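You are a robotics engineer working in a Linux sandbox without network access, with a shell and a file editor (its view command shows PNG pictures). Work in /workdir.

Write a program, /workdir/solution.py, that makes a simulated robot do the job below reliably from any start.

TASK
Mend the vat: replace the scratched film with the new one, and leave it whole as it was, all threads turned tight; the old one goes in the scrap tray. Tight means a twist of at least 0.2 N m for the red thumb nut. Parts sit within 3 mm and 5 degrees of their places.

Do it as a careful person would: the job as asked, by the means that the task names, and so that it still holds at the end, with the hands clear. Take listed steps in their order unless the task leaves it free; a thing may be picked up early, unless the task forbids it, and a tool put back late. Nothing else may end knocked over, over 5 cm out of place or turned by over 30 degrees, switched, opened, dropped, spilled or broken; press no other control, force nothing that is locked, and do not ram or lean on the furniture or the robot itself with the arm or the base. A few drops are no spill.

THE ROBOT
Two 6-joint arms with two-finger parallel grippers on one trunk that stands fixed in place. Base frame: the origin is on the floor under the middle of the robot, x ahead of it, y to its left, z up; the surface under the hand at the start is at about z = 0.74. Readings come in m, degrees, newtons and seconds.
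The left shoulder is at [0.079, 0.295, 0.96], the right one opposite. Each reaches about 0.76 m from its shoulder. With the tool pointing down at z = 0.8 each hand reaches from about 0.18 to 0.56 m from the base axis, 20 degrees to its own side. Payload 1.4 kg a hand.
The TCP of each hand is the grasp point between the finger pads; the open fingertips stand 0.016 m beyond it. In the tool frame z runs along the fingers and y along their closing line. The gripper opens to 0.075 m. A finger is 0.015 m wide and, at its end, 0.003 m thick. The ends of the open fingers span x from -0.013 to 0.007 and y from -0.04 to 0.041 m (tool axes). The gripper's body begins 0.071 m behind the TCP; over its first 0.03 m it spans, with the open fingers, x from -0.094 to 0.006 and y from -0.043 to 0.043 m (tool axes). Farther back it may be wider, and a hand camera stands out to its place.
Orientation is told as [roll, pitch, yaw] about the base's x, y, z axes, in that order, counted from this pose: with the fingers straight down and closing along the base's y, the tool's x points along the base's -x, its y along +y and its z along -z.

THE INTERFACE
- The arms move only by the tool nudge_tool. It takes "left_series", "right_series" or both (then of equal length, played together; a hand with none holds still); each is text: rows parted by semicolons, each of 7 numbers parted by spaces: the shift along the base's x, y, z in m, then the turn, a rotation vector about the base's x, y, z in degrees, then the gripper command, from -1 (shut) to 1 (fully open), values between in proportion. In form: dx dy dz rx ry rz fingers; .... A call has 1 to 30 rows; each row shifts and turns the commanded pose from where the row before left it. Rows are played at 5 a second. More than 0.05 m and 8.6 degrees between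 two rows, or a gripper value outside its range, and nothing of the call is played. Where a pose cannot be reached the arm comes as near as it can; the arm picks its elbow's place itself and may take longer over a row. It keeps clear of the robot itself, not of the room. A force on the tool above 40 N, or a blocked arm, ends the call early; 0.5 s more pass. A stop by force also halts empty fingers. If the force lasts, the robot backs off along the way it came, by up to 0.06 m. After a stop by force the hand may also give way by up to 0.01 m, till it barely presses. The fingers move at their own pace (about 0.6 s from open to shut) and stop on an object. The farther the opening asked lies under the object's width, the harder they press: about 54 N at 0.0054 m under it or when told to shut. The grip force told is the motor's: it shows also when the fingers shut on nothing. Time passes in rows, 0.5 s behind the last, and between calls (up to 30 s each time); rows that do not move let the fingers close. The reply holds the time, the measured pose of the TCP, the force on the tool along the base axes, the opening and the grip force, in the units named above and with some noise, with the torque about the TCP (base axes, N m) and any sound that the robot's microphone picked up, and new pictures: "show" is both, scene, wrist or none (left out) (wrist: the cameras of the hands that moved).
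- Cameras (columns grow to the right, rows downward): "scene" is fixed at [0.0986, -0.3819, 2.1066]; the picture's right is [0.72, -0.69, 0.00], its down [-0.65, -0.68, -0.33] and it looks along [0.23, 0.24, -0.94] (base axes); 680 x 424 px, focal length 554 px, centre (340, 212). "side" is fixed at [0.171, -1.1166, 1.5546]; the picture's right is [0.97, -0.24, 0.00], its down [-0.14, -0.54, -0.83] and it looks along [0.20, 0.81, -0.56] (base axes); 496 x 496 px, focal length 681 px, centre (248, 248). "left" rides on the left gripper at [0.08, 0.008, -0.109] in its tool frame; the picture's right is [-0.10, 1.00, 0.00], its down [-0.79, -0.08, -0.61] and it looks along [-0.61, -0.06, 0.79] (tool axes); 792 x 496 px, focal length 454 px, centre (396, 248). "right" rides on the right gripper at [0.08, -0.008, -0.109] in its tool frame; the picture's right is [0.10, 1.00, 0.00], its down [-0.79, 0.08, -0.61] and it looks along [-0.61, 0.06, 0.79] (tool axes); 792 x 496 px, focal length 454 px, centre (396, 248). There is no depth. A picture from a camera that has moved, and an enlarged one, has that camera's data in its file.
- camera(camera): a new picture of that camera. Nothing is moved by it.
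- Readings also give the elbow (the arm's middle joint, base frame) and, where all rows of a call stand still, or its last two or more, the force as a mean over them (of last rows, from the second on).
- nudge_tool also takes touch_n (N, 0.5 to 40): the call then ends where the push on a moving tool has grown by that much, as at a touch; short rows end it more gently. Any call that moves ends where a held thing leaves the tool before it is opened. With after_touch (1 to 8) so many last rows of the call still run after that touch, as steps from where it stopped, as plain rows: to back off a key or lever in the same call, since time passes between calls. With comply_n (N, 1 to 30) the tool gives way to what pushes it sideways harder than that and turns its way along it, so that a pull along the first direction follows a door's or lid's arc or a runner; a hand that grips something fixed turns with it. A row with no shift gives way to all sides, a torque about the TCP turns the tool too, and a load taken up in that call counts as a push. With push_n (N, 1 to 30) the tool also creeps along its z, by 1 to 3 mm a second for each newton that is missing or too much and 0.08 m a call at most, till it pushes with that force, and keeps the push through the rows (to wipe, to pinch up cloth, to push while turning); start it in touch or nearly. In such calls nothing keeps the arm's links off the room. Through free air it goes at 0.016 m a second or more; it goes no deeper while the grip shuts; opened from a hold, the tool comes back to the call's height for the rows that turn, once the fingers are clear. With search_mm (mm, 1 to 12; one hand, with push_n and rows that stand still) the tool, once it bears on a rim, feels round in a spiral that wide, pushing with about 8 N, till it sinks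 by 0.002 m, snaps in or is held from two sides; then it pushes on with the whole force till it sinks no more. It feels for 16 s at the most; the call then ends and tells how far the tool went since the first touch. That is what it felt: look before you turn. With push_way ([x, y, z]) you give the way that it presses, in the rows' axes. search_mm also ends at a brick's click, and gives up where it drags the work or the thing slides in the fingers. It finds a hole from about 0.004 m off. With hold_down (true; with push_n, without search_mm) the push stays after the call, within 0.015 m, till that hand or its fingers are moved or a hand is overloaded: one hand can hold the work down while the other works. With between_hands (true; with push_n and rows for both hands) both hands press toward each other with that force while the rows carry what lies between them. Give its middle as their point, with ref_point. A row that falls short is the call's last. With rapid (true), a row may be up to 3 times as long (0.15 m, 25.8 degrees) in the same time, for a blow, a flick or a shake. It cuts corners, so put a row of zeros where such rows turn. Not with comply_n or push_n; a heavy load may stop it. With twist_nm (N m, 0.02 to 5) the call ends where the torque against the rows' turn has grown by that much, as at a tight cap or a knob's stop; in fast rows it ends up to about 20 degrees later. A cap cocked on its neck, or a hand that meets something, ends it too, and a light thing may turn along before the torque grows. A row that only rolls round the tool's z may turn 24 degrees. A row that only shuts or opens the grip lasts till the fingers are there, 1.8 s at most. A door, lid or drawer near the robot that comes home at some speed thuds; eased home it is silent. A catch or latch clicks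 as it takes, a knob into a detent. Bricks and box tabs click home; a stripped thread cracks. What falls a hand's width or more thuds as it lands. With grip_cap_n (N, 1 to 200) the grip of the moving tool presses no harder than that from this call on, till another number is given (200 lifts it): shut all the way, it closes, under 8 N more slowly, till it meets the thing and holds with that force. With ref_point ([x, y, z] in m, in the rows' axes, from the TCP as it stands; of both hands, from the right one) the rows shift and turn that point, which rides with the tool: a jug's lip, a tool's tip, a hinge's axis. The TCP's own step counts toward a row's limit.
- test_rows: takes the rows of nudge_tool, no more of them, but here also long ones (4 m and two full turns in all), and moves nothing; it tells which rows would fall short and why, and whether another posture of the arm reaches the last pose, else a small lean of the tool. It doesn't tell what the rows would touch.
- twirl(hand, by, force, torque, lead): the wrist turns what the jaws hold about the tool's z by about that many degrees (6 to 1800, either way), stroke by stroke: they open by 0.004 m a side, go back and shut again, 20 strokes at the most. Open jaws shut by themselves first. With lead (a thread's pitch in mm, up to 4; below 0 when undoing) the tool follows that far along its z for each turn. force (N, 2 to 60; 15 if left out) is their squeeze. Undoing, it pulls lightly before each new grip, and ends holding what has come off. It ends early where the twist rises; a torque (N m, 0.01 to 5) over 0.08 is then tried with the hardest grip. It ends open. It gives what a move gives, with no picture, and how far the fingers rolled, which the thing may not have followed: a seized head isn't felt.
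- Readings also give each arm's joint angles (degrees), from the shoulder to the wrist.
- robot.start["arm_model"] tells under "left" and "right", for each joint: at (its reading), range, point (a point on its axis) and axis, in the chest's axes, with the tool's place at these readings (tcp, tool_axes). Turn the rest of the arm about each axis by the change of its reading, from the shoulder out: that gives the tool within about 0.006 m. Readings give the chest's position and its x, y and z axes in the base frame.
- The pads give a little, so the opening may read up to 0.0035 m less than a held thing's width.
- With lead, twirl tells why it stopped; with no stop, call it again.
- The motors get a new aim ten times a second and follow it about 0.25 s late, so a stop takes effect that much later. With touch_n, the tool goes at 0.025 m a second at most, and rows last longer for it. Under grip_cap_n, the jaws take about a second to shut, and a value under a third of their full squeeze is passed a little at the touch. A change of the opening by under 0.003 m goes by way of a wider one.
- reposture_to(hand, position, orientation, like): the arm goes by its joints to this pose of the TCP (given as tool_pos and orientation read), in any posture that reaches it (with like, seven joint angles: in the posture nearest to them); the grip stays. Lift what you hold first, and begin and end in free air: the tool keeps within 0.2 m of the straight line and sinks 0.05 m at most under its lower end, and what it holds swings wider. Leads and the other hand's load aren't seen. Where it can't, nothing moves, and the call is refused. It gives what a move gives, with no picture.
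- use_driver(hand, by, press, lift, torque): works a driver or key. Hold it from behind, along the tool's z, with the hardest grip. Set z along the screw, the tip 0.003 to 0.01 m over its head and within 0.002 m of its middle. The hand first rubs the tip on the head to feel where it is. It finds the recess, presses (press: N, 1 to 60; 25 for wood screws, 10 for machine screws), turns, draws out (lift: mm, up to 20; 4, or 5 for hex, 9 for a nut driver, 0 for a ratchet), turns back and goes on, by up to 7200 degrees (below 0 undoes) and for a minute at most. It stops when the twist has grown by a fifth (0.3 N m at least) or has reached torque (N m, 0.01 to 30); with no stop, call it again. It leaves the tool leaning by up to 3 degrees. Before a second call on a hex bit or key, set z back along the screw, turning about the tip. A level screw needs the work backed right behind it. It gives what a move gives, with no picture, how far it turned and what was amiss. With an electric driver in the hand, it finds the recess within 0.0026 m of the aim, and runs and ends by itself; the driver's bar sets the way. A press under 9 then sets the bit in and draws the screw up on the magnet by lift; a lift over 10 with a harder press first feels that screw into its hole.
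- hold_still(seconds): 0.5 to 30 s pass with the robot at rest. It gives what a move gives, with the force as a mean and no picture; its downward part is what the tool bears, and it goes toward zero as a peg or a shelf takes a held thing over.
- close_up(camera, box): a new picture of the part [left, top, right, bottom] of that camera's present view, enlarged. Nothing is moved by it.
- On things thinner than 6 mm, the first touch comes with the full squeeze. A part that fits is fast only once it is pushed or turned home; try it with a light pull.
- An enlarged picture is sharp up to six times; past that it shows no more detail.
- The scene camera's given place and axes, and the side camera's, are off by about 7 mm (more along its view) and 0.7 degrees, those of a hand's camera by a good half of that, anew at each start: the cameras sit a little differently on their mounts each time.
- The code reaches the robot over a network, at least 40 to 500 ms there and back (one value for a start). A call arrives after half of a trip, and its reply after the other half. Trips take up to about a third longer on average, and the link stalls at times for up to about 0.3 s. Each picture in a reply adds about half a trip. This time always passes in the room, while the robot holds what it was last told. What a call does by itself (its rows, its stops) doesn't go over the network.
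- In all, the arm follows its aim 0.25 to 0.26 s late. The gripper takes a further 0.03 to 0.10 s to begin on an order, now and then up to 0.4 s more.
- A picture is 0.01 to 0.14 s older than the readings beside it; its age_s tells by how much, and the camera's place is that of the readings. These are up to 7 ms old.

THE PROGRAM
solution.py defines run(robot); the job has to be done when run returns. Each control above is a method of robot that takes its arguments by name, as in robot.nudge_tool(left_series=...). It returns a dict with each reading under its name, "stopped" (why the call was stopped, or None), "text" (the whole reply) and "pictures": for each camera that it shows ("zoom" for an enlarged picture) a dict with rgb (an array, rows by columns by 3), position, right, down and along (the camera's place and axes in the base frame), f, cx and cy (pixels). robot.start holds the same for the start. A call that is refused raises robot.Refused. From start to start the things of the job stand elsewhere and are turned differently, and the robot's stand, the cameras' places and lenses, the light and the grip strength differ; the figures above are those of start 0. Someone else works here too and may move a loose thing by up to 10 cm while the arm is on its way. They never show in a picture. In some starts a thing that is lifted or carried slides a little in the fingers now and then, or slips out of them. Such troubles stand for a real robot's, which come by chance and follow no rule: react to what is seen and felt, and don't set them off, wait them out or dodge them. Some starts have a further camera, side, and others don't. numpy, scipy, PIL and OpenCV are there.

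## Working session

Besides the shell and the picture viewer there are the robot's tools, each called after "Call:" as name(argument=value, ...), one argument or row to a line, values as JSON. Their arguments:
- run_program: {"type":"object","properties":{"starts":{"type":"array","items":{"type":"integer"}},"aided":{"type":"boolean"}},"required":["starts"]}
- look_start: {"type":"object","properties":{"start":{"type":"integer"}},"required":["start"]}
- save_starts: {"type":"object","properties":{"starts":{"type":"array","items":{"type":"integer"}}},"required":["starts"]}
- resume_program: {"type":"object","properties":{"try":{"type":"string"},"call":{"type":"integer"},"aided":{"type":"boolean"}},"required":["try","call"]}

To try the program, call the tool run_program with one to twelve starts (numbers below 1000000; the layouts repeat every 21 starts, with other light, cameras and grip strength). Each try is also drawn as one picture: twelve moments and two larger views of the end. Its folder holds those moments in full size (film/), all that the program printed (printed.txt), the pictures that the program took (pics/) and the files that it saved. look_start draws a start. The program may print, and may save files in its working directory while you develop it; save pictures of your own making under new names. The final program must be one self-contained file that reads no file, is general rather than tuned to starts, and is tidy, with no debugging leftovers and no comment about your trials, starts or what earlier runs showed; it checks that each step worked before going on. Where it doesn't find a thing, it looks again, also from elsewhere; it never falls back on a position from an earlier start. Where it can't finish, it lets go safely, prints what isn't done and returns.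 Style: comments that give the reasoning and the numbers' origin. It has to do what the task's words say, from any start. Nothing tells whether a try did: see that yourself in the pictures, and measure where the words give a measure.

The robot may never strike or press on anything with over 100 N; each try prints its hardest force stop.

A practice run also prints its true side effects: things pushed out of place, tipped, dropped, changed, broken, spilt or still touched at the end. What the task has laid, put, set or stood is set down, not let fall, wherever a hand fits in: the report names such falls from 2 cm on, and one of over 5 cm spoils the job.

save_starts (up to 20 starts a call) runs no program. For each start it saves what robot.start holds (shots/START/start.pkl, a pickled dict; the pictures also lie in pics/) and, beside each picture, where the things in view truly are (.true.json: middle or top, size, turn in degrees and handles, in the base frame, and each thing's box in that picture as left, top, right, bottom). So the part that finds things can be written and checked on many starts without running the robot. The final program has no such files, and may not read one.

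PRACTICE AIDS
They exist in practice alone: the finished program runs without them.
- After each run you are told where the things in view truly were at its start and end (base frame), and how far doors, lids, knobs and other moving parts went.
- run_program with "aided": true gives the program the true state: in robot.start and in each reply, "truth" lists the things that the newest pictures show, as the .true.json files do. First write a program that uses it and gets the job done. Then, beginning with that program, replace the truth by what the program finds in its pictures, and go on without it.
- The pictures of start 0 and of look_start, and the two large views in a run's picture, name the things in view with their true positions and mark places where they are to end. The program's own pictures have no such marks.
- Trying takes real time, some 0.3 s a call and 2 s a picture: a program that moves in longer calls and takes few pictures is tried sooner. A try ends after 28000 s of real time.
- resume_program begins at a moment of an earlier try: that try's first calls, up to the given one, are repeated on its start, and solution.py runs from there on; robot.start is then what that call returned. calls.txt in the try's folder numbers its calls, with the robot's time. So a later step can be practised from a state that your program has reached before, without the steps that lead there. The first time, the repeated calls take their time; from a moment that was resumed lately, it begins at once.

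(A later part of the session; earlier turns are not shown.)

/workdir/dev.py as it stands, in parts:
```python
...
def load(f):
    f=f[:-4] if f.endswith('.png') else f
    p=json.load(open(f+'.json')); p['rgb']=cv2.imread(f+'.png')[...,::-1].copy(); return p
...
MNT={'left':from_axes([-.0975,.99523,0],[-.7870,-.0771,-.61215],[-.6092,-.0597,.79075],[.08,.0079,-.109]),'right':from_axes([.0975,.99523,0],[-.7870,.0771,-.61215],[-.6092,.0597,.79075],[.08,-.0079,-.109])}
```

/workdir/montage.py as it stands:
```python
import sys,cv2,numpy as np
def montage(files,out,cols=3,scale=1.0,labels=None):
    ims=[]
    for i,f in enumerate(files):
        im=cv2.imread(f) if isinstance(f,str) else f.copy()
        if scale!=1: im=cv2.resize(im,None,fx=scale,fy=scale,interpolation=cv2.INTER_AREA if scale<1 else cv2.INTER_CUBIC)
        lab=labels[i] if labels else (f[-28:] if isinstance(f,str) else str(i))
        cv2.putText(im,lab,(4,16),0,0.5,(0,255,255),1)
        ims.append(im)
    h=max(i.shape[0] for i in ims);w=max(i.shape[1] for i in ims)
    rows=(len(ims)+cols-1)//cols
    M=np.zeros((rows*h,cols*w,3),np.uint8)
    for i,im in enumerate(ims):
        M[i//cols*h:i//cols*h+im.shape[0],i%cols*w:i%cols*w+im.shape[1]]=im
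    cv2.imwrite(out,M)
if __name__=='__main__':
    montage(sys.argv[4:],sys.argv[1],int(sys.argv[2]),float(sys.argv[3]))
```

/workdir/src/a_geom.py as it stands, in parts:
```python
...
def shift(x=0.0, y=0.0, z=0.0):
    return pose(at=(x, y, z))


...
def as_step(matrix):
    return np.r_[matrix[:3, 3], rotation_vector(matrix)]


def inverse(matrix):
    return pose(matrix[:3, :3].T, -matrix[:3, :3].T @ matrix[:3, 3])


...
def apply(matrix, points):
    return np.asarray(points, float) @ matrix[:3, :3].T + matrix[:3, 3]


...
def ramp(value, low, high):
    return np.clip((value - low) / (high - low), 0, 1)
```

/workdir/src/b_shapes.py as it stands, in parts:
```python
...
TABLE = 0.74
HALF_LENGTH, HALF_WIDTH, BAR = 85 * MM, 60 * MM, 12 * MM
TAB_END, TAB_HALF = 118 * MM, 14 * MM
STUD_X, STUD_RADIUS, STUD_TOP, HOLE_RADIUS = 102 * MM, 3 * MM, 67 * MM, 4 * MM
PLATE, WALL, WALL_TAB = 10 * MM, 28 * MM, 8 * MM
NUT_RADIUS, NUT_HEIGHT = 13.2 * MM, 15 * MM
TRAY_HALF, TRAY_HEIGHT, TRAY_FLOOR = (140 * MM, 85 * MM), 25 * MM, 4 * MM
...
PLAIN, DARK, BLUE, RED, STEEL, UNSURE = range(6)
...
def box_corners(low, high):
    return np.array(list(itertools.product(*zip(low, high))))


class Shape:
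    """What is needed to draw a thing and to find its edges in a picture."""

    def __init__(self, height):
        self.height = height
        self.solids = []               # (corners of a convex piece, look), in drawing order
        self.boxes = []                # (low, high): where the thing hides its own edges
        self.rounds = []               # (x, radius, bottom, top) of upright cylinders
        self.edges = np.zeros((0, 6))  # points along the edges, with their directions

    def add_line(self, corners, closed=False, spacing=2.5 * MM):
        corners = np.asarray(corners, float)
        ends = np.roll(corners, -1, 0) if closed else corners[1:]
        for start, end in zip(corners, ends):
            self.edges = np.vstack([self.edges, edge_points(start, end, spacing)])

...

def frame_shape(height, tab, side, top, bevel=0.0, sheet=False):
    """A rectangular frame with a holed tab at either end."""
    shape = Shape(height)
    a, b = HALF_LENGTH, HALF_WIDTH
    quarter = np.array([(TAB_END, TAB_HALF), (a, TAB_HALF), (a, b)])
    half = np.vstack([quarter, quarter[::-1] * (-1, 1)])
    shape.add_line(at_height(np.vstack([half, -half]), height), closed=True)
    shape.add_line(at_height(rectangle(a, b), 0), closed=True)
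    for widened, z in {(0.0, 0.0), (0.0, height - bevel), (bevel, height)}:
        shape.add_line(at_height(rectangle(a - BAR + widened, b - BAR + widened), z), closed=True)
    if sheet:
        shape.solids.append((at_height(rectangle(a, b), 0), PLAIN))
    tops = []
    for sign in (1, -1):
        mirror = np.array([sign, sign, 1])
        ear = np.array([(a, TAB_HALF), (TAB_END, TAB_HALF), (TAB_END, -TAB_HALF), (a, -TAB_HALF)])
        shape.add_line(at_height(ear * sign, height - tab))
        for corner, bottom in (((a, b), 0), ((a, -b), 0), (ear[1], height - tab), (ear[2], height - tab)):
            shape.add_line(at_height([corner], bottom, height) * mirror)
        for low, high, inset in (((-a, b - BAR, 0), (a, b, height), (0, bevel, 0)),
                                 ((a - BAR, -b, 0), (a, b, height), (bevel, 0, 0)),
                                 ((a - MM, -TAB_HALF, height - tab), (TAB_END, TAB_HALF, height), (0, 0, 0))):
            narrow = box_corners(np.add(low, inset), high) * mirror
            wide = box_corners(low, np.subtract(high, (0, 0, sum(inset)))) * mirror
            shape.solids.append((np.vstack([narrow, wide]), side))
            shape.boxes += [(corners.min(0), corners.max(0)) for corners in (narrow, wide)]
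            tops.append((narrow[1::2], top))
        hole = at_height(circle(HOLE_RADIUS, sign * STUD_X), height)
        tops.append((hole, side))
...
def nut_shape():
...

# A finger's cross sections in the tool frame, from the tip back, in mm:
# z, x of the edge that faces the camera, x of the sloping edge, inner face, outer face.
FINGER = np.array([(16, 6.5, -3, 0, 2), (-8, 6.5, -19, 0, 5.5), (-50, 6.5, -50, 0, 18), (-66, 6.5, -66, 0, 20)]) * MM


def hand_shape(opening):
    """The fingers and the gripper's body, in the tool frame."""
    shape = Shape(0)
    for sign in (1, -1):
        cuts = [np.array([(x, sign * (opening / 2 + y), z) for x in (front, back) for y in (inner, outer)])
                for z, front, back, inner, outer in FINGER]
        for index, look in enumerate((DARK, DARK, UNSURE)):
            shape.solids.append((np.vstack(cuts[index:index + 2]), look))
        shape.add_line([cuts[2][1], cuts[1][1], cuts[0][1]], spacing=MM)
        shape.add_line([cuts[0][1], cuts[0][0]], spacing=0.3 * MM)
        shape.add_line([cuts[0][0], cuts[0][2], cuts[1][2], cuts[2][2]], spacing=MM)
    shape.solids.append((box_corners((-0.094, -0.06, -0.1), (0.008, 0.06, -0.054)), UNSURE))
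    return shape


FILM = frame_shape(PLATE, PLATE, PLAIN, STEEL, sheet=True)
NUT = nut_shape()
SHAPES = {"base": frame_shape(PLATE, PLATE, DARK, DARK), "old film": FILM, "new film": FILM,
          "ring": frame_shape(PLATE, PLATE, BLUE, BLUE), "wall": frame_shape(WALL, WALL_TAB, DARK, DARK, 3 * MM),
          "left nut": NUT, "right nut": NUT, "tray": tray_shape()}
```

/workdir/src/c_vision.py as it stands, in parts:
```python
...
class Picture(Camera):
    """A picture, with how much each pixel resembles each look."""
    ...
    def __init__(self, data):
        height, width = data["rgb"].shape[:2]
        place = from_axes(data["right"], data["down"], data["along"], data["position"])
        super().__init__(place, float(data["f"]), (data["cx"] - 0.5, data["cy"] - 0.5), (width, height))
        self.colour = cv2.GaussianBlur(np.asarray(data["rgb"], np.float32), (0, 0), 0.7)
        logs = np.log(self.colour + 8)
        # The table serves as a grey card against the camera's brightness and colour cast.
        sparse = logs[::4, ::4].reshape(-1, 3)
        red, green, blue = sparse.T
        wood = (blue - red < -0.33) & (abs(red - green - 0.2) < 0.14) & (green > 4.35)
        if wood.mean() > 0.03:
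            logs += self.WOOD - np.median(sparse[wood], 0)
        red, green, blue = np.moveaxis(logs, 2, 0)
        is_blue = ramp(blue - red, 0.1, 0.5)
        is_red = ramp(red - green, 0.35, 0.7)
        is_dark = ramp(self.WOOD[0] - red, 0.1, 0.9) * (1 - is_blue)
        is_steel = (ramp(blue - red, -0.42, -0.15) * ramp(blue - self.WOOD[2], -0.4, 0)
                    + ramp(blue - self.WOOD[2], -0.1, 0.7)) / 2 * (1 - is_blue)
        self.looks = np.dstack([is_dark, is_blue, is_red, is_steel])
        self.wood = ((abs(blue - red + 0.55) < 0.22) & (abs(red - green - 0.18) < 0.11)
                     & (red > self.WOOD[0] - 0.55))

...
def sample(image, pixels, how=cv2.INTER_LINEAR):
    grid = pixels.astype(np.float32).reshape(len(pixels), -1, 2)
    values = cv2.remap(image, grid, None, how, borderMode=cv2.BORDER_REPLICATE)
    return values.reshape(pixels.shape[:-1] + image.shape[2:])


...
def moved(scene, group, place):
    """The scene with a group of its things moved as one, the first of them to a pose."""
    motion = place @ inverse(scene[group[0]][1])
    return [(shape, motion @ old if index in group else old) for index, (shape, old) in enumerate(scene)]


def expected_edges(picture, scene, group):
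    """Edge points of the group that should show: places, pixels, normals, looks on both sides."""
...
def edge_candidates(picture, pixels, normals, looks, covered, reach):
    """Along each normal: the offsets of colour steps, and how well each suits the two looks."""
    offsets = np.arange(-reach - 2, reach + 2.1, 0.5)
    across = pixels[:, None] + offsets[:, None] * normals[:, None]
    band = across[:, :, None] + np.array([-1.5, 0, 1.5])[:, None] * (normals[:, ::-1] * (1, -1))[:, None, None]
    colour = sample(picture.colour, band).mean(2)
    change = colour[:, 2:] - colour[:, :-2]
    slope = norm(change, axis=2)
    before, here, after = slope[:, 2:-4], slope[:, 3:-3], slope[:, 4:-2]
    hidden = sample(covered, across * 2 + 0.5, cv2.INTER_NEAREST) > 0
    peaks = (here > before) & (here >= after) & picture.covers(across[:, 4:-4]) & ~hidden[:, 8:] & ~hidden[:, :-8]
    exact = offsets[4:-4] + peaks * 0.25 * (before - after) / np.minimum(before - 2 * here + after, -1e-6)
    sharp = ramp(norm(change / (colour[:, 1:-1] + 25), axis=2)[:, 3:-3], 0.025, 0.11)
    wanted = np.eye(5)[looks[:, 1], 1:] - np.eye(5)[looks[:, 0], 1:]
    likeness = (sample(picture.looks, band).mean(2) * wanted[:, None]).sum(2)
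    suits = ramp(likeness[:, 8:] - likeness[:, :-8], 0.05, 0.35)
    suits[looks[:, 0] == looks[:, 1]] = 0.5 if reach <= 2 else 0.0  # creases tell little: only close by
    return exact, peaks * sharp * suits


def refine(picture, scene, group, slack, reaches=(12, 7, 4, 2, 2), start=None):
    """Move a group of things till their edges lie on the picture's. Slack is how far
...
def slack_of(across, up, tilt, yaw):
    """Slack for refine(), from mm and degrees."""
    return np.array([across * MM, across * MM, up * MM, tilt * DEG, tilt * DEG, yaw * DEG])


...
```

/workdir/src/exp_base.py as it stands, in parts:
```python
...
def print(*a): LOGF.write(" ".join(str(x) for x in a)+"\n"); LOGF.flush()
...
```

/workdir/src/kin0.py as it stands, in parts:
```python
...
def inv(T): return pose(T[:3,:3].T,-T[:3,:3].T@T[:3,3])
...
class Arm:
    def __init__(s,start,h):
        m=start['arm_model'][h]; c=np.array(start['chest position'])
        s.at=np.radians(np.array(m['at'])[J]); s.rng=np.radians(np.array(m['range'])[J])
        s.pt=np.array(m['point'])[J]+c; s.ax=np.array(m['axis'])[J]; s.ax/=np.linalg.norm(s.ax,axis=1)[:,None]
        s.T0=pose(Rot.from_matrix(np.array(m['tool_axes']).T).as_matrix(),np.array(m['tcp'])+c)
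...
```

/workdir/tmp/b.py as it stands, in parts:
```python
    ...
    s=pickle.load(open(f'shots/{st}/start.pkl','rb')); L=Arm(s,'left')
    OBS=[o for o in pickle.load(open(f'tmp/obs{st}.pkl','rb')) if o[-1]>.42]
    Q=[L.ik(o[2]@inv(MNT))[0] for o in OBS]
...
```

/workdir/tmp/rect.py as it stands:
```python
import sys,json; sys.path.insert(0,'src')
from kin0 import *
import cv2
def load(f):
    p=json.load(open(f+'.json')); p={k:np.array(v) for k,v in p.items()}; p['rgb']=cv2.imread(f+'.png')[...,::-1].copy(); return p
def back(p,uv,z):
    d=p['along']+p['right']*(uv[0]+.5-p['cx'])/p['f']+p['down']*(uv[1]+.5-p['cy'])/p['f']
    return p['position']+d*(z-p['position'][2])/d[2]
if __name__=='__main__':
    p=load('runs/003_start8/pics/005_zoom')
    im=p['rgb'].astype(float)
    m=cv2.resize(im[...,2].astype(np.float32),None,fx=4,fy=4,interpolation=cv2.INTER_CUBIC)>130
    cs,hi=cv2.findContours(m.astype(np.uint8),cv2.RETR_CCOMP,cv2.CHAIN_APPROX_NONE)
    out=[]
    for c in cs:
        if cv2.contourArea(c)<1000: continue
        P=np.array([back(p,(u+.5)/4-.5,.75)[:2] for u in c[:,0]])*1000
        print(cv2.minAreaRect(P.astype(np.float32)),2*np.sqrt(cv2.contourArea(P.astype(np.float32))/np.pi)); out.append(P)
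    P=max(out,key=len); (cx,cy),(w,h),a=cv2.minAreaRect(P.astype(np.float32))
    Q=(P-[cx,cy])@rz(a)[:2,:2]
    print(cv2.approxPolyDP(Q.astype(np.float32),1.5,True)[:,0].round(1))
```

View /workdir/tmp/m1.jpg

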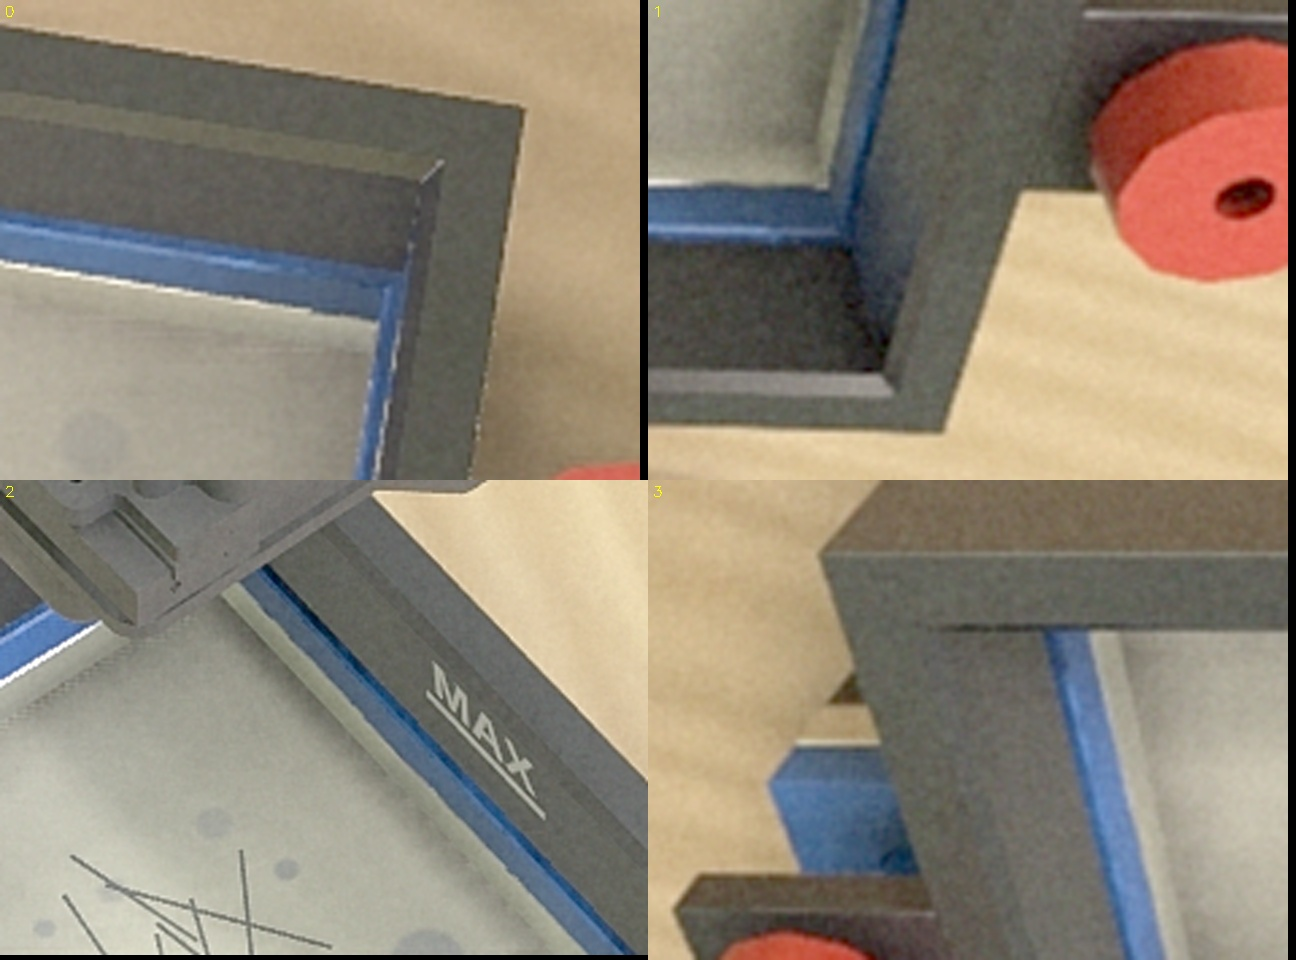

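```bash
cd /workdir && python3 - <<'EOF'
s=open('src/b_shapes.py').read()
a=s.index('# A finger\'s cross sections'); b=s.index('FILM = frame_shape')
s=s[:a]+'''# A finger's cross sections in the tool frame, from the tip back, in mm:
# z, x of the edge that faces the camera, x of the sloping edge, inner face, outer face.
FINGER = np.array([(15, 6.3, -4.5, 0, 2.6), (1, 6.5, -17.1, 0, 5.1), (-12.1, 6.6, -29, 0.8, 7.5),
                   (-49.9, 6.6, -63.3, 3.2, 23.4), (-59, 6.6, -70, 3.2, 23.7)]) * MM


def hand_shape(opening):
    """The fingers and the gripper's body, in the tool frame."""
    shape = Shape(0)
    for sign in (1, -1):
        cuts = np.array([[(x, sign * (opening / 2 + y), z) for x in (front, back) for y in (inner, outer)]
                         for z, front, back, inner, outer in FINGER])
        shape.solids += [(np.vstack(pair), DARK) for pair in zip(cuts, cuts[1:])]
        shape.add_line(cuts[:-1, 1], spacing=MM)
        shape.add_line(cuts[:-1, 2], spacing=MM)
        shape.add_line(cuts[0, [1, 0, 2]], spacing=0.4 * MM)
    reach = opening / 2 + 0.026
    shape.solids.append((box_corners((-0.094, -reach, -0.1), (0.008, reach, -0.058)), UNSURE))
    shape.solids.append((box_corners((-0.094, -0.046, -0.1), (0.008, 0.046, -0.068)), UNSURE))
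    return shape


'''+s[b:]
s=s.replace("def frame_shape(height, tab, side, top, bevel=0.0, sheet=False):","def frame_shape(height, tab, bar, side, top, bevel=0.0, sheet=False):")
s=s.replace("a - BAR + widened, b - BAR + widened","a - bar + widened, b - bar + widened").replace("(-a, b - BAR, 0)","(-a, b - bar, 0)").replace("(a - BAR, -b, 0)","(a - bar, -b, 0)")
s=s.replace("    shape = Shape(height)\n    a, b","    shape = Shape(height, bar)\n    a, b").replace("def __init__(self, height):\n        self.height = height","def __init__(self, height, width=0.0):\n        self.height = height\n        self.width = width             # where the fingers take it")
s=s.replace("for widened, z in {(0.0, 0.0), (0.0, height - bevel), (bevel, height)}:","for widened, z in sorted({(0.0, 0.0), (0.0, height - bevel), (bevel, height)}):")
s=s.replace("frame_shape(PLATE, PLATE, ","frame_shape(PLATE, PLATE, BAR, ").replace("frame_shape(WALL, WALL_TAB, DARK, DARK, 3 * MM)","frame_shape(WALL, WALL_TAB, WALL_BAR, DARK, DARK, BEVEL)")
s=s.replace("PLATE, WALL, WALL_TAB = 10 * MM, 28 * MM, 8 * MM","PLATE, WALL, WALL_TAB, WALL_BAR, BEVEL = 10 * MM, 28 * MM, 8 * MM, 10 * MM, 2 * MM")
open('src/b_shapes.py','w').write(s)
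EOF
cat > tmp/dims.py <<'EOF'
exec(open('dev.py').read())
from scipy.spatial import cKDTree
P=dict(HALF_LENGTH=85,HALF_WIDTH=60,TAB_END=118,TAB_HALF=14,STUD_X=102,HOLE_RADIUS=4,NUT_RADIUS=13.2,NUT_HEIGHT=15,STUD_RADIUS=3,h0=10,h1=10,h2=10,h3=28,wt=8,b1=12,b2=12,b3=10,bev=2)
CNT=[];state={'i':0}
def edge_points(start,end,spacing):
    length=norm(end-start); count=max(1,int(length/spacing))
    if state['i']>=0:
        if state['i']>=len(CNT): CNT.append(count)
        count=CNT[state['i']]; state['i']+=1
    share=(np.arange(count)[:,None]+.5)/count
    return np.c_[start+share*(end-start),np.tile((end-start)/length,(count,1))]
def build(P):
    state['i']=0; p={k:v*MM for k,v in P.items()}; globals().update({k:v for k,v in p.items() if k.isupper()})
    z=np.cumsum([0,p['h0'],p['h1'],p['h2'],p['h3']]); n=nut_shape()
    sc=[(frame_shape(p['h0'],p['h0'],.012,DARK,DARK),shift()),(frame_shape(p['h1'],p['h1'],p['b1'],PLAIN,STEEL,sheet=True),shift(z=z[1])),(frame_shape(p['h2'],p['h2'],p['b2'],BLUE,BLUE),shift(z=z[2])),(frame_shape(p['h3'],p['wt'],p['b3'],DARK,DARK,p['bev']),shift(z=z[3])),(n,shift(p['STUD_X'],0,z[4])),(n,shift(-p['STUD_X'],0,z[4]))]
    state['i']=-1
    return sc,np.vstack([apply(T,s.edges[:,:3]) for s,T in sc])
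build(P)
V=[]
for st in (9,12,14,19):
    v=Picture(load(f'runs/005_start{st}/pics/000_left')); r=refine(v,[(hand_shape(.075),v.place@inverse(MNT['left']))],[0],slack_of(6,6,.4,.4),(40,25,15,8,4,2,2))
    m=inverse(r.place)@v.place; print(st,r.support,as_step(inverse(MNT['left'])@m)*np.repeat([1000,57.3],3))
    for o in pickle.load(open(f'tmp/obs{st}.pkl','rb')):
        v=Picture(load(f'runs/005_start{st}/pics/{o[0]:03d}_left')); V.append([v,v.place@o[3],(hand_shape(.075),v.place@inverse(m)),st,o])
names=list(P);P0=dict(P)
for it in range(4):
    sc0,E=build(P); dE=np.stack([(build({**P,k:P[k]+.01})[1]-E)/.01 for k in names],-1); sc0,E=build(P); tree=cKDTree(E)
    H=np.zeros((len(names),)*2); g=np.zeros(len(names)); sup=[]
    for e in V:
        v,O,hand=e[:3]; sc=[(s,O@T) for s,T in sc0]+[hand]; G=list(range(6))
        r=refine(v,sc,G,slack_of(20,20,6,6),(3,2,2)); O=e[1]=r.place; sc=moved(sc,G,O); sup.append(r.support); e[4]=e[4][:3]+(inverse(v.place)@O,r.spread,e[4][5],r.support)
        X,U,N,L,cov=expected_edges(v,sc,G); off,sg=edge_candidates(v,U,N,L,cov,2); w=sg*np.exp(-.5*(off/1.)**2); b=w.argmax(1); i=np.arange(len(b)); off=off[i,b]; w=w[i,b]
        own=apply(inverse(O),X); d,ix=tree.query(own); w=w*(d<1e-5)
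        C=inverse(v.place)@O; loc=apply(C,own); pull=(np.c_[N,-(N*loc[:,:2]).sum(1)/loc[:,2]]*v.focal/loc[:,2:])@C[:3,:3]
        A=np.c_[pull,np.cross(own,pull)]; B=np.einsum('ni,nik->nk',pull,dE[ix])
        Ai=np.linalg.inv(A.T*w@A); Bp=B-A@Ai@(A.T*w@B); H+=Bp.T*w@Bp; g+=Bp.T*w@off
    pr=np.ones(len(names)); pr[0]=1e8
    dx=np.linalg.solve(H+np.diag(pr),g)
    for k,d in zip(names,dx): P[k]+=d
    print(np.mean(sup),{k:round(float(v),2) for k,v in P.items()})
for st in (9,12,14,19): pickle.dump([e[4] for e in V if e[3]==st],open(f'tmp/obs{st}.pkl','wb'))
EOF
python3 tmp/dims.py; python3 tmp/b.py | grep -v "^   "
```

```text
9 0.9059267226451129 [ -2.01   3.79 -10.32   0.1    0.04  -0.21]
12 0.8359653774615368 [-1.26 -2.64 -4.28 -0.02 -0.48 -0.1 ]
14 0.9255085424204086 [ 1.79  2.   -0.06 -0.08 -0.01 -0.12]
19 0.8534788636158356 [-3.17 -0.93 -3.35 -0.1  -0.11  0.16]
0.7504600541373079 {'HALF_LENGTH': 85.0, 'HALF_WIDTH': 59.94, 'TAB_END': 118.1, 'TAB_HALF': 13.8, 'STUD_X': 102.21, 'HOLE_RADIUS': 3.96, 'NUT_RADIUS': 13.32, 'NUT_HEIGHT': 15.18, 'STUD_RADIUS': 3.09, 'h0': 9.5, 'h1': 10.98, 'h2': 9.51, 'h3': 28.04, 'wt': 7.87, 'b1': 11.7, 'b2': 11.72, 'b3': 9.8, 'bev': 2.01}
0.8229245724816459 {'HALF_LENGTH': 85.0, 'HALF_WIDTH': 59.93, 'TAB_END': 118.13, 'TAB_HALF': 13.71, 'STUD_X': 102.28, 'HOLE_RADIUS': 3.93, 'NUT_RADIUS': 13.37, 'NUT_HEIGHT': 15.15, 'STUD_RADIUS': 3.1, 'h0': 9.45, 'h1': 11.04, 'h2': 9.52, 'h3': 28.07, 'wt': 8.0, 'b1': 11.7, 'b2': 11.56, 'b3': 9.75, 'bev': 2.03}
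0.8274716705543159 {'HALF_LENGTH': 85.0, 'HALF_WIDTH': 59.94, 'TAB_END': 118.14, 'TAB_HALF': 13.67, 'STUD_X': 102.31, 'HOLE_RADIUS': 3.93, 'NUT_RADIUS': 13.39, 'NUT_HEIGHT': 15.13, 'STUD_RADIUS': 3.11, 'h0': 9.44, 'h1': 11.0, 'h2': 9.64, 'h3': 28.04, 'wt': 8.07, 'b1': 11.7, 'b2': 11.48, 'b3': 9.75, 'bev': 2.04}
0.8268103404238334 {'HALF_LENGTH': 85.0, 'HALF_WIDTH': 59.94, 'TAB_END': 118.15, 'TAB_HALF': 13.66, 'STUD_X': 102.31, 'HOLE_RADIUS': 3.95, 'NUT_RADIUS': 13.4, 'NUT_HEIGHT': 15.13, 'STUD_RADIUS': 3.11, 'h0': 9.45, 'h1': 10.98, 'h2': 9.7, 'h3': 28.01, 'wt': 8.1, 'b1': 11.7, 'b2': 11.44, 'b3': 9.75, 'bev': 2.04}
9 off 109 [0.49 0.56 0.56 0.08 0.16 0.14]
9 grav 95 [0.49 0.53 0.38 0.09 0.15 0.14]
9 grav+cam 90 [0.49 0.53 0.38 0.09 0.15 0.14]
9 grav+obj 52 [0.49 0.51 0.23 0.07 0.11 0.13]
9 all 38 [0.47 0.49 0.23 0.07 0.11 0.07]
12 off 117 [0.66 0.74 0.57 0.12 0.16 0.15]
12 grav 84 [0.55 0.62 0.4  0.11 0.1  0.15]
12 grav+cam 83 [0.55 0.62 0.41 0.11 0.1  0.15]
12 grav+obj 48 [0.51 0.53 0.17 0.08 0.08 0.13]
12 all 38 [0.51 0.53 0.16 0.08 0.08 0.08]
14 off 86 [0.58 0.51 0.59 0.14 0.16 0.13]
14 grav 68 [0.57 0.49 0.34 0.14 0.13 0.13]
14 grav+cam 67 [0.57 0.49 0.34 0.14 0.13 0.13]
14 grav+obj 51 [0.56 0.47 0.27 0.14 0.1  0.12]
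14 all 46 [0.55 0.48 0.27 0.13 0.09 0.1 ]
19 off 107 [0.61 0.4  0.44 0.08 0.16 0.11]
19 grav 95 [0.62 0.39 0.3  0.08 0.13 0.11]
19 grav+cam 93 [0.62 0.39 0.3  0.08 0.14 0.11]
19 grav+obj 41 [0.53 0.37 0.18 0.06 0.11 0.1 ]
19 all 36 [0.53 0.38 0.18 0.06 0.11 0.08]
```

```bash
cd /workdir && python3 - <<'EOF'
s=open('src/c_vision.py').read()
s=s.replace("""        logs = np.log(self.colour + 8)
""","""        # Edges are placed in linear light: in the picture's own values bright things look wider.
        self.light = cv2.GaussianBlur((np.asarray(data["rgb"], np.float32) / 255) ** 2.2, (0, 0), 0.7)
        logs = np.log(self.colour + 8)
""")
s=s.replace("""    colour = sample(picture.colour, band).mean(2)
    change = colour[:, 2:] - colour[:, :-2]
""","""    light = sample(picture.light, band).mean(2)
    change = light[:, 2:] - light[:, :-2]
""")
s=s.replace("sharp = ramp(norm(change / (colour[:, 1:-1] + 25), axis=2)[:, 3:-3], 0.025, 0.11)","sharp = ramp(norm(change / (light[:, 1:-1] + 0.02), axis=2)[:, 3:-3], 0.06, 0.25)")
open('src/c_vision.py','w').write(s)
EOF
python3 tmp/dims.py; python3 tmp/b.py | grep -A1 "grav+obj"
```

```text
9 0.9010633734223763 [ -2.02   3.81 -10.39   0.08   0.05  -0.2 ]
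12 0.8327646658638225 [-1.19 -2.59 -4.42 -0.04 -0.5  -0.08]
14 0.923867602836294 [ 1.87  2.02 -0.16 -0.1  -0.04 -0.11]
19 0.8308311183369416 [-3.42 -0.86 -3.69 -0.17 -0.02  0.14]
0.7600872968911486 {'HALF_LENGTH': 85.0, 'HALF_WIDTH': 59.96, 'TAB_END': 118.1, 'TAB_HALF': 13.83, 'STUD_X': 102.2, 'HOLE_RADIUS': 3.97, 'NUT_RADIUS': 13.33, 'NUT_HEIGHT': 15.15, 'STUD_RADIUS': 3.2, 'h0': 9.85, 'h1': 10.64, 'h2': 9.46, 'h3': 28.2, 'wt': 7.93, 'b1': 11.78, 'b2': 11.75, 'b3': 9.87, 'bev': 2.02}
0.8072625232075799 {'HALF_LENGTH': 85.0, 'HALF_WIDTH': 59.96, 'TAB_END': 118.15, 'TAB_HALF': 13.76, 'STUD_X': 102.27, 'HOLE_RADIUS': 3.91, 'NUT_RADIUS': 13.38, 'NUT_HEIGHT': 15.1, 'STUD_RADIUS': 3.22, 'h0': 9.81, 'h1': 10.71, 'h2': 9.33, 'h3': 28.35, 'wt': 8.07, 'b1': 11.78, 'b2': 11.66, 'b3': 9.82, 'bev': 2.04}
0.8090409787524877 {'HALF_LENGTH': 85.0, 'HALF_WIDTH': 59.96, 'TAB_END': 118.16, 'TAB_HALF': 13.73, 'STUD_X': 102.29, 'HOLE_RADIUS': 3.88, 'NUT_RADIUS': 13.39, 'NUT_HEIGHT': 15.07, 'STUD_RADIUS': 3.23, 'h0': 9.81, 'h1': 10.73, 'h2': 9.3, 'h3': 28.41, 'wt': 8.13, 'b1': 11.78, 'b2': 11.63, 'b3': 9.81, 'bev': 2.04}
0.8088677652762631 {'HALF_LENGTH': 85.0, 'HALF_WIDTH': 59.96, 'TAB_END': 118.17, 'TAB_HALF': 13.72, 'STUD_X': 102.29, 'HOLE_RADIUS': 3.87, 'NUT_RADIUS': 13.39, 'NUT_HEIGHT': 15.07, 'STUD_RADIUS': 3.23, 'h0': 9.81, 'h1': 10.74, 'h2': 9.29, 'h3': 28.43, 'wt': 8.16, 'b1': 11.78, 'b2': 11.63, 'b3': 9.81, 'bev': 2.05}
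9 grav+obj 51 [0.49 0.52 0.23 0.07 0.1  0.12]
   q [ 0.85 -0.63  0.52 -2.62  0.46 -2.61] cam [ -1.25   5.62 -12.15] [ 0.26 -0.07  0.04] obj [ 7.45 -1.98 -0.85] [-0.24 -0.47 -0.53] g [ 0.   -1.41  1.31 -8.37 -7.96  0.08] gain% [-0. -0.  0. -0. -0.  0.]
--
12 grav+obj 45 [0.52 0.53 0.16 0.06 0.08 0.13]
   q [-0.43 -0.34  1.85  0.05  0.26 -0.15] cam [-1.26 -0.85 -4.23] [ 0.18 -0.46 -0.29] obj [-5.47  1.2  -3.09] [-0.29 -0.68  0.36] g [  0.    -0.85   2.94 -10.24  -1.68   0.19] gain% [-0.  0.  0. -0. -0.  0.]
--
14 grav+obj 52 [0.57 0.49 0.24 0.14 0.11 0.11]
   q [-0.45 -0.71  1.15 -1.51 -1.76 -0.36] cam [ 1.99  3.   -0.04] [ 0.02 -0.01 -0.05] obj [ 3.56 -2.98 -0.87] [-0.04 -0.39 -0.19] g [-0.   -0.88  1.65 -9.22 -3.08  0.17] gain% [-0. -0.  0. -0. -0.  0.]
--
19 grav+obj 40 [0.54 0.39 0.17 0.07 0.09 0.1 ]
   q [-0.61 -1.02  0.52 -2.75 -3.1   3.09] cam [-3.25  0.47 -3.33] [ 0.   -0.03 -0.01] obj [10.73 -6.68  1.46] [ 0.06 -0.43 -0.22] g [ 0.   -1.12  1.01 -7.53 -3.9   0.15] gain% [-0. -0. -0. -0. -0.  0.]
```

```bash
cd /workdir && python3 - <<'EOF'
s=open('src/c_vision.py').read()
s=s.replace("""        # Edges are placed in linear light: in the picture's own values bright things look wider.
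        self.light = cv2.GaussianBlur((np.asarray(data["rgb"], np.float32) / 255) ** 2.2, (0, 0), 0.7)
""","")
s=s.replace("""    light = sample(picture.light, band).mean(2)
    change = light[:, 2:] - light[:, :-2]
""","""    colour = sample(picture.colour, band).mean(2)
    change = colour[:, 2:] - colour[:, :-2]
""")
s=s.replace("sharp = ramp(norm(change / (light[:, 1:-1] + 0.02), axis=2)[:, 3:-3], 0.06, 0.25)","sharp = ramp(norm(change / (colour[:, 1:-1] + 25), axis=2)[:, 3:-3], 0.025, 0.11)")
open('src/c_vision.py','w').write(s)
s=open('src/b_shapes.py').read()
s=s.replace("85 * MM, 60 * MM, 12 * MM","84.8 * MM, 59.8 * MM, 11.6 * MM").replace("118 * MM, 14 * MM","117.8 * MM, 13.7 * MM").replace("8 * MM, 10 * MM, 2 * MM","8 * MM, 9.7 * MM, 2 * MM").replace("13.2 * MM","13.3 * MM")
open('src/b_shapes.py','w').write(s)
import pickle
st=pickle.load(open('shots/8/start.pkl','rb'))
print(st['arm_model']); print(st.keys()); print(st['text'])
EOF
```

```text
{'left': {'at': [15.34, 12.5, 0.0, 90.43, 78.27, 89.91, 15.22], 'range': [[-148.0, 173.0], [-88.0, 118.0], [0.0, 0.0], [2.0, 175.0], [-88.0, 88.0], [2.0, 178.0], [-118.0, 118.0]], 'point': [[0.06, 0.3, -0.0409], [0.0793, 0.2947, 0.0], [0.0793, 0.2947, 0.0], [0.1344, 0.2796, 0.2577], [0.3776, 0.2129, 0.2614], [0.4142, 0.2028, 0.1866], [0.3754, 0.2134, 0.1521]], 'axis': [[0.0, 0.0, -1.0], [0.2645, 0.9644, 0.0], [0.0, 0.0, 0.0], [0.2645, 0.9644, 0.0], [0.2645, 0.9644, 0.0], [0.9642, -0.2645, -0.0208], [0.0205, -0.004, 0.9998]], 'slides': [False, False, False, False, False, False, False], 'tcp': [0.3287, 0.214, 0.0221], 'tool_axes': [[-0.9998, 0.002, 0.0205], [0.0021, 1.0, 0.0039], [-0.0205, 0.004, -0.9998]]}, 'right': {'at': [32.43, 18.23, 0.0, 82.97, 78.88, 90.28, 32.22], 'range': [[-148.0, 173.0], [-88.0, 118.0], [0.0,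 0.0], [2.0, 175.0], [-88.0, 88.0], [2.0, 178.0], [-118.0, 118.0]], 'point': [[0.06, -0.3, -0.0409], [0.0769, -0.2893, 0.0], [0.0769, -0.2893, 0.0], [0.1466, -0.245, 0.2508], [0.3593, -0.1099, 0.262], [0.3925, -0.0887, 0.188], [0.3592, -0.1101, 0.1527]], 'axis': [[0.0, 0.0, 1.0], [-0.5362, 0.8441, 0.0], [0.0, 0.0, 0.0], [-0.5362, 0.8441, 0.0], [-0.5362, 0.8441, 0.0], [-0.8441, -0.5362, 0.0014], [0.0014, -0.0048, -1.0]], 'slides': [False, False, False, False, False, False, False], 'tcp': [0.3154, -0.1109, 0.0217], 'tool_axes': [[-1.0, -0.0036, -0.0014], [-0.0036, 1.0, -0.0048], [0.0014, -0.0048, -1.0]]}}
dict_keys(['stopped', 'text', 't', 'left_tool_pos', 'left_orientation', 'left_wrist_force', 'left_ft_torque', 'left_opening', 'left_finger_force', 'left_joint angles', 'left_elbow', 'right_tool_pos', 'right_orientation', 'right_wrist_force', 'right_ft_torque', 'right_opening', 'right_finger_force', 'right_joint angles', 'right_elbow', 'chest position', 'chest axes', 'pictures', 'arm_model'])
t: 0.0
left_tool_pos: [0.3286, 0.214, 0.9822]
left_orientation: [0.2, 1.2, -0.1]
left_wrist_force: [-0.1, 0.8, -0.2]
left_ft_torque: [0.01, -0.02, -0.05]
left_opening: 0.075
left_finger_force: 0.1
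left_joint angles: [15.3, 12.5, 0.0, 90.4, 78.3, 89.9, 15.2]
left_elbow: [0.134, 0.28, 1.2178]
right_tool_pos: [0.3156, -0.1108, 0.9817]
right_orientation: [-0.3, -0.1, 0.2]
right_wrist_force: [-0.2, 0.8, -0.6]
right_ft_torque: [0.04, -0.01, -0.02]
right_opening: 0.075
right_finger_force: 0.0
right_joint angles: [32.4, 18.2, 0.0, 83.0, 78.9, 90.3, 32.2]
right_elbow: [0.1468, -0.2451, 1.211]
chest position: [-0.0, 0.0, 0.9599]
chest axes: [[1.0, 0.0004, 0.0], [-0.0004, 1.0, 0.0], [0.0, 0.0, 1.0]]
```

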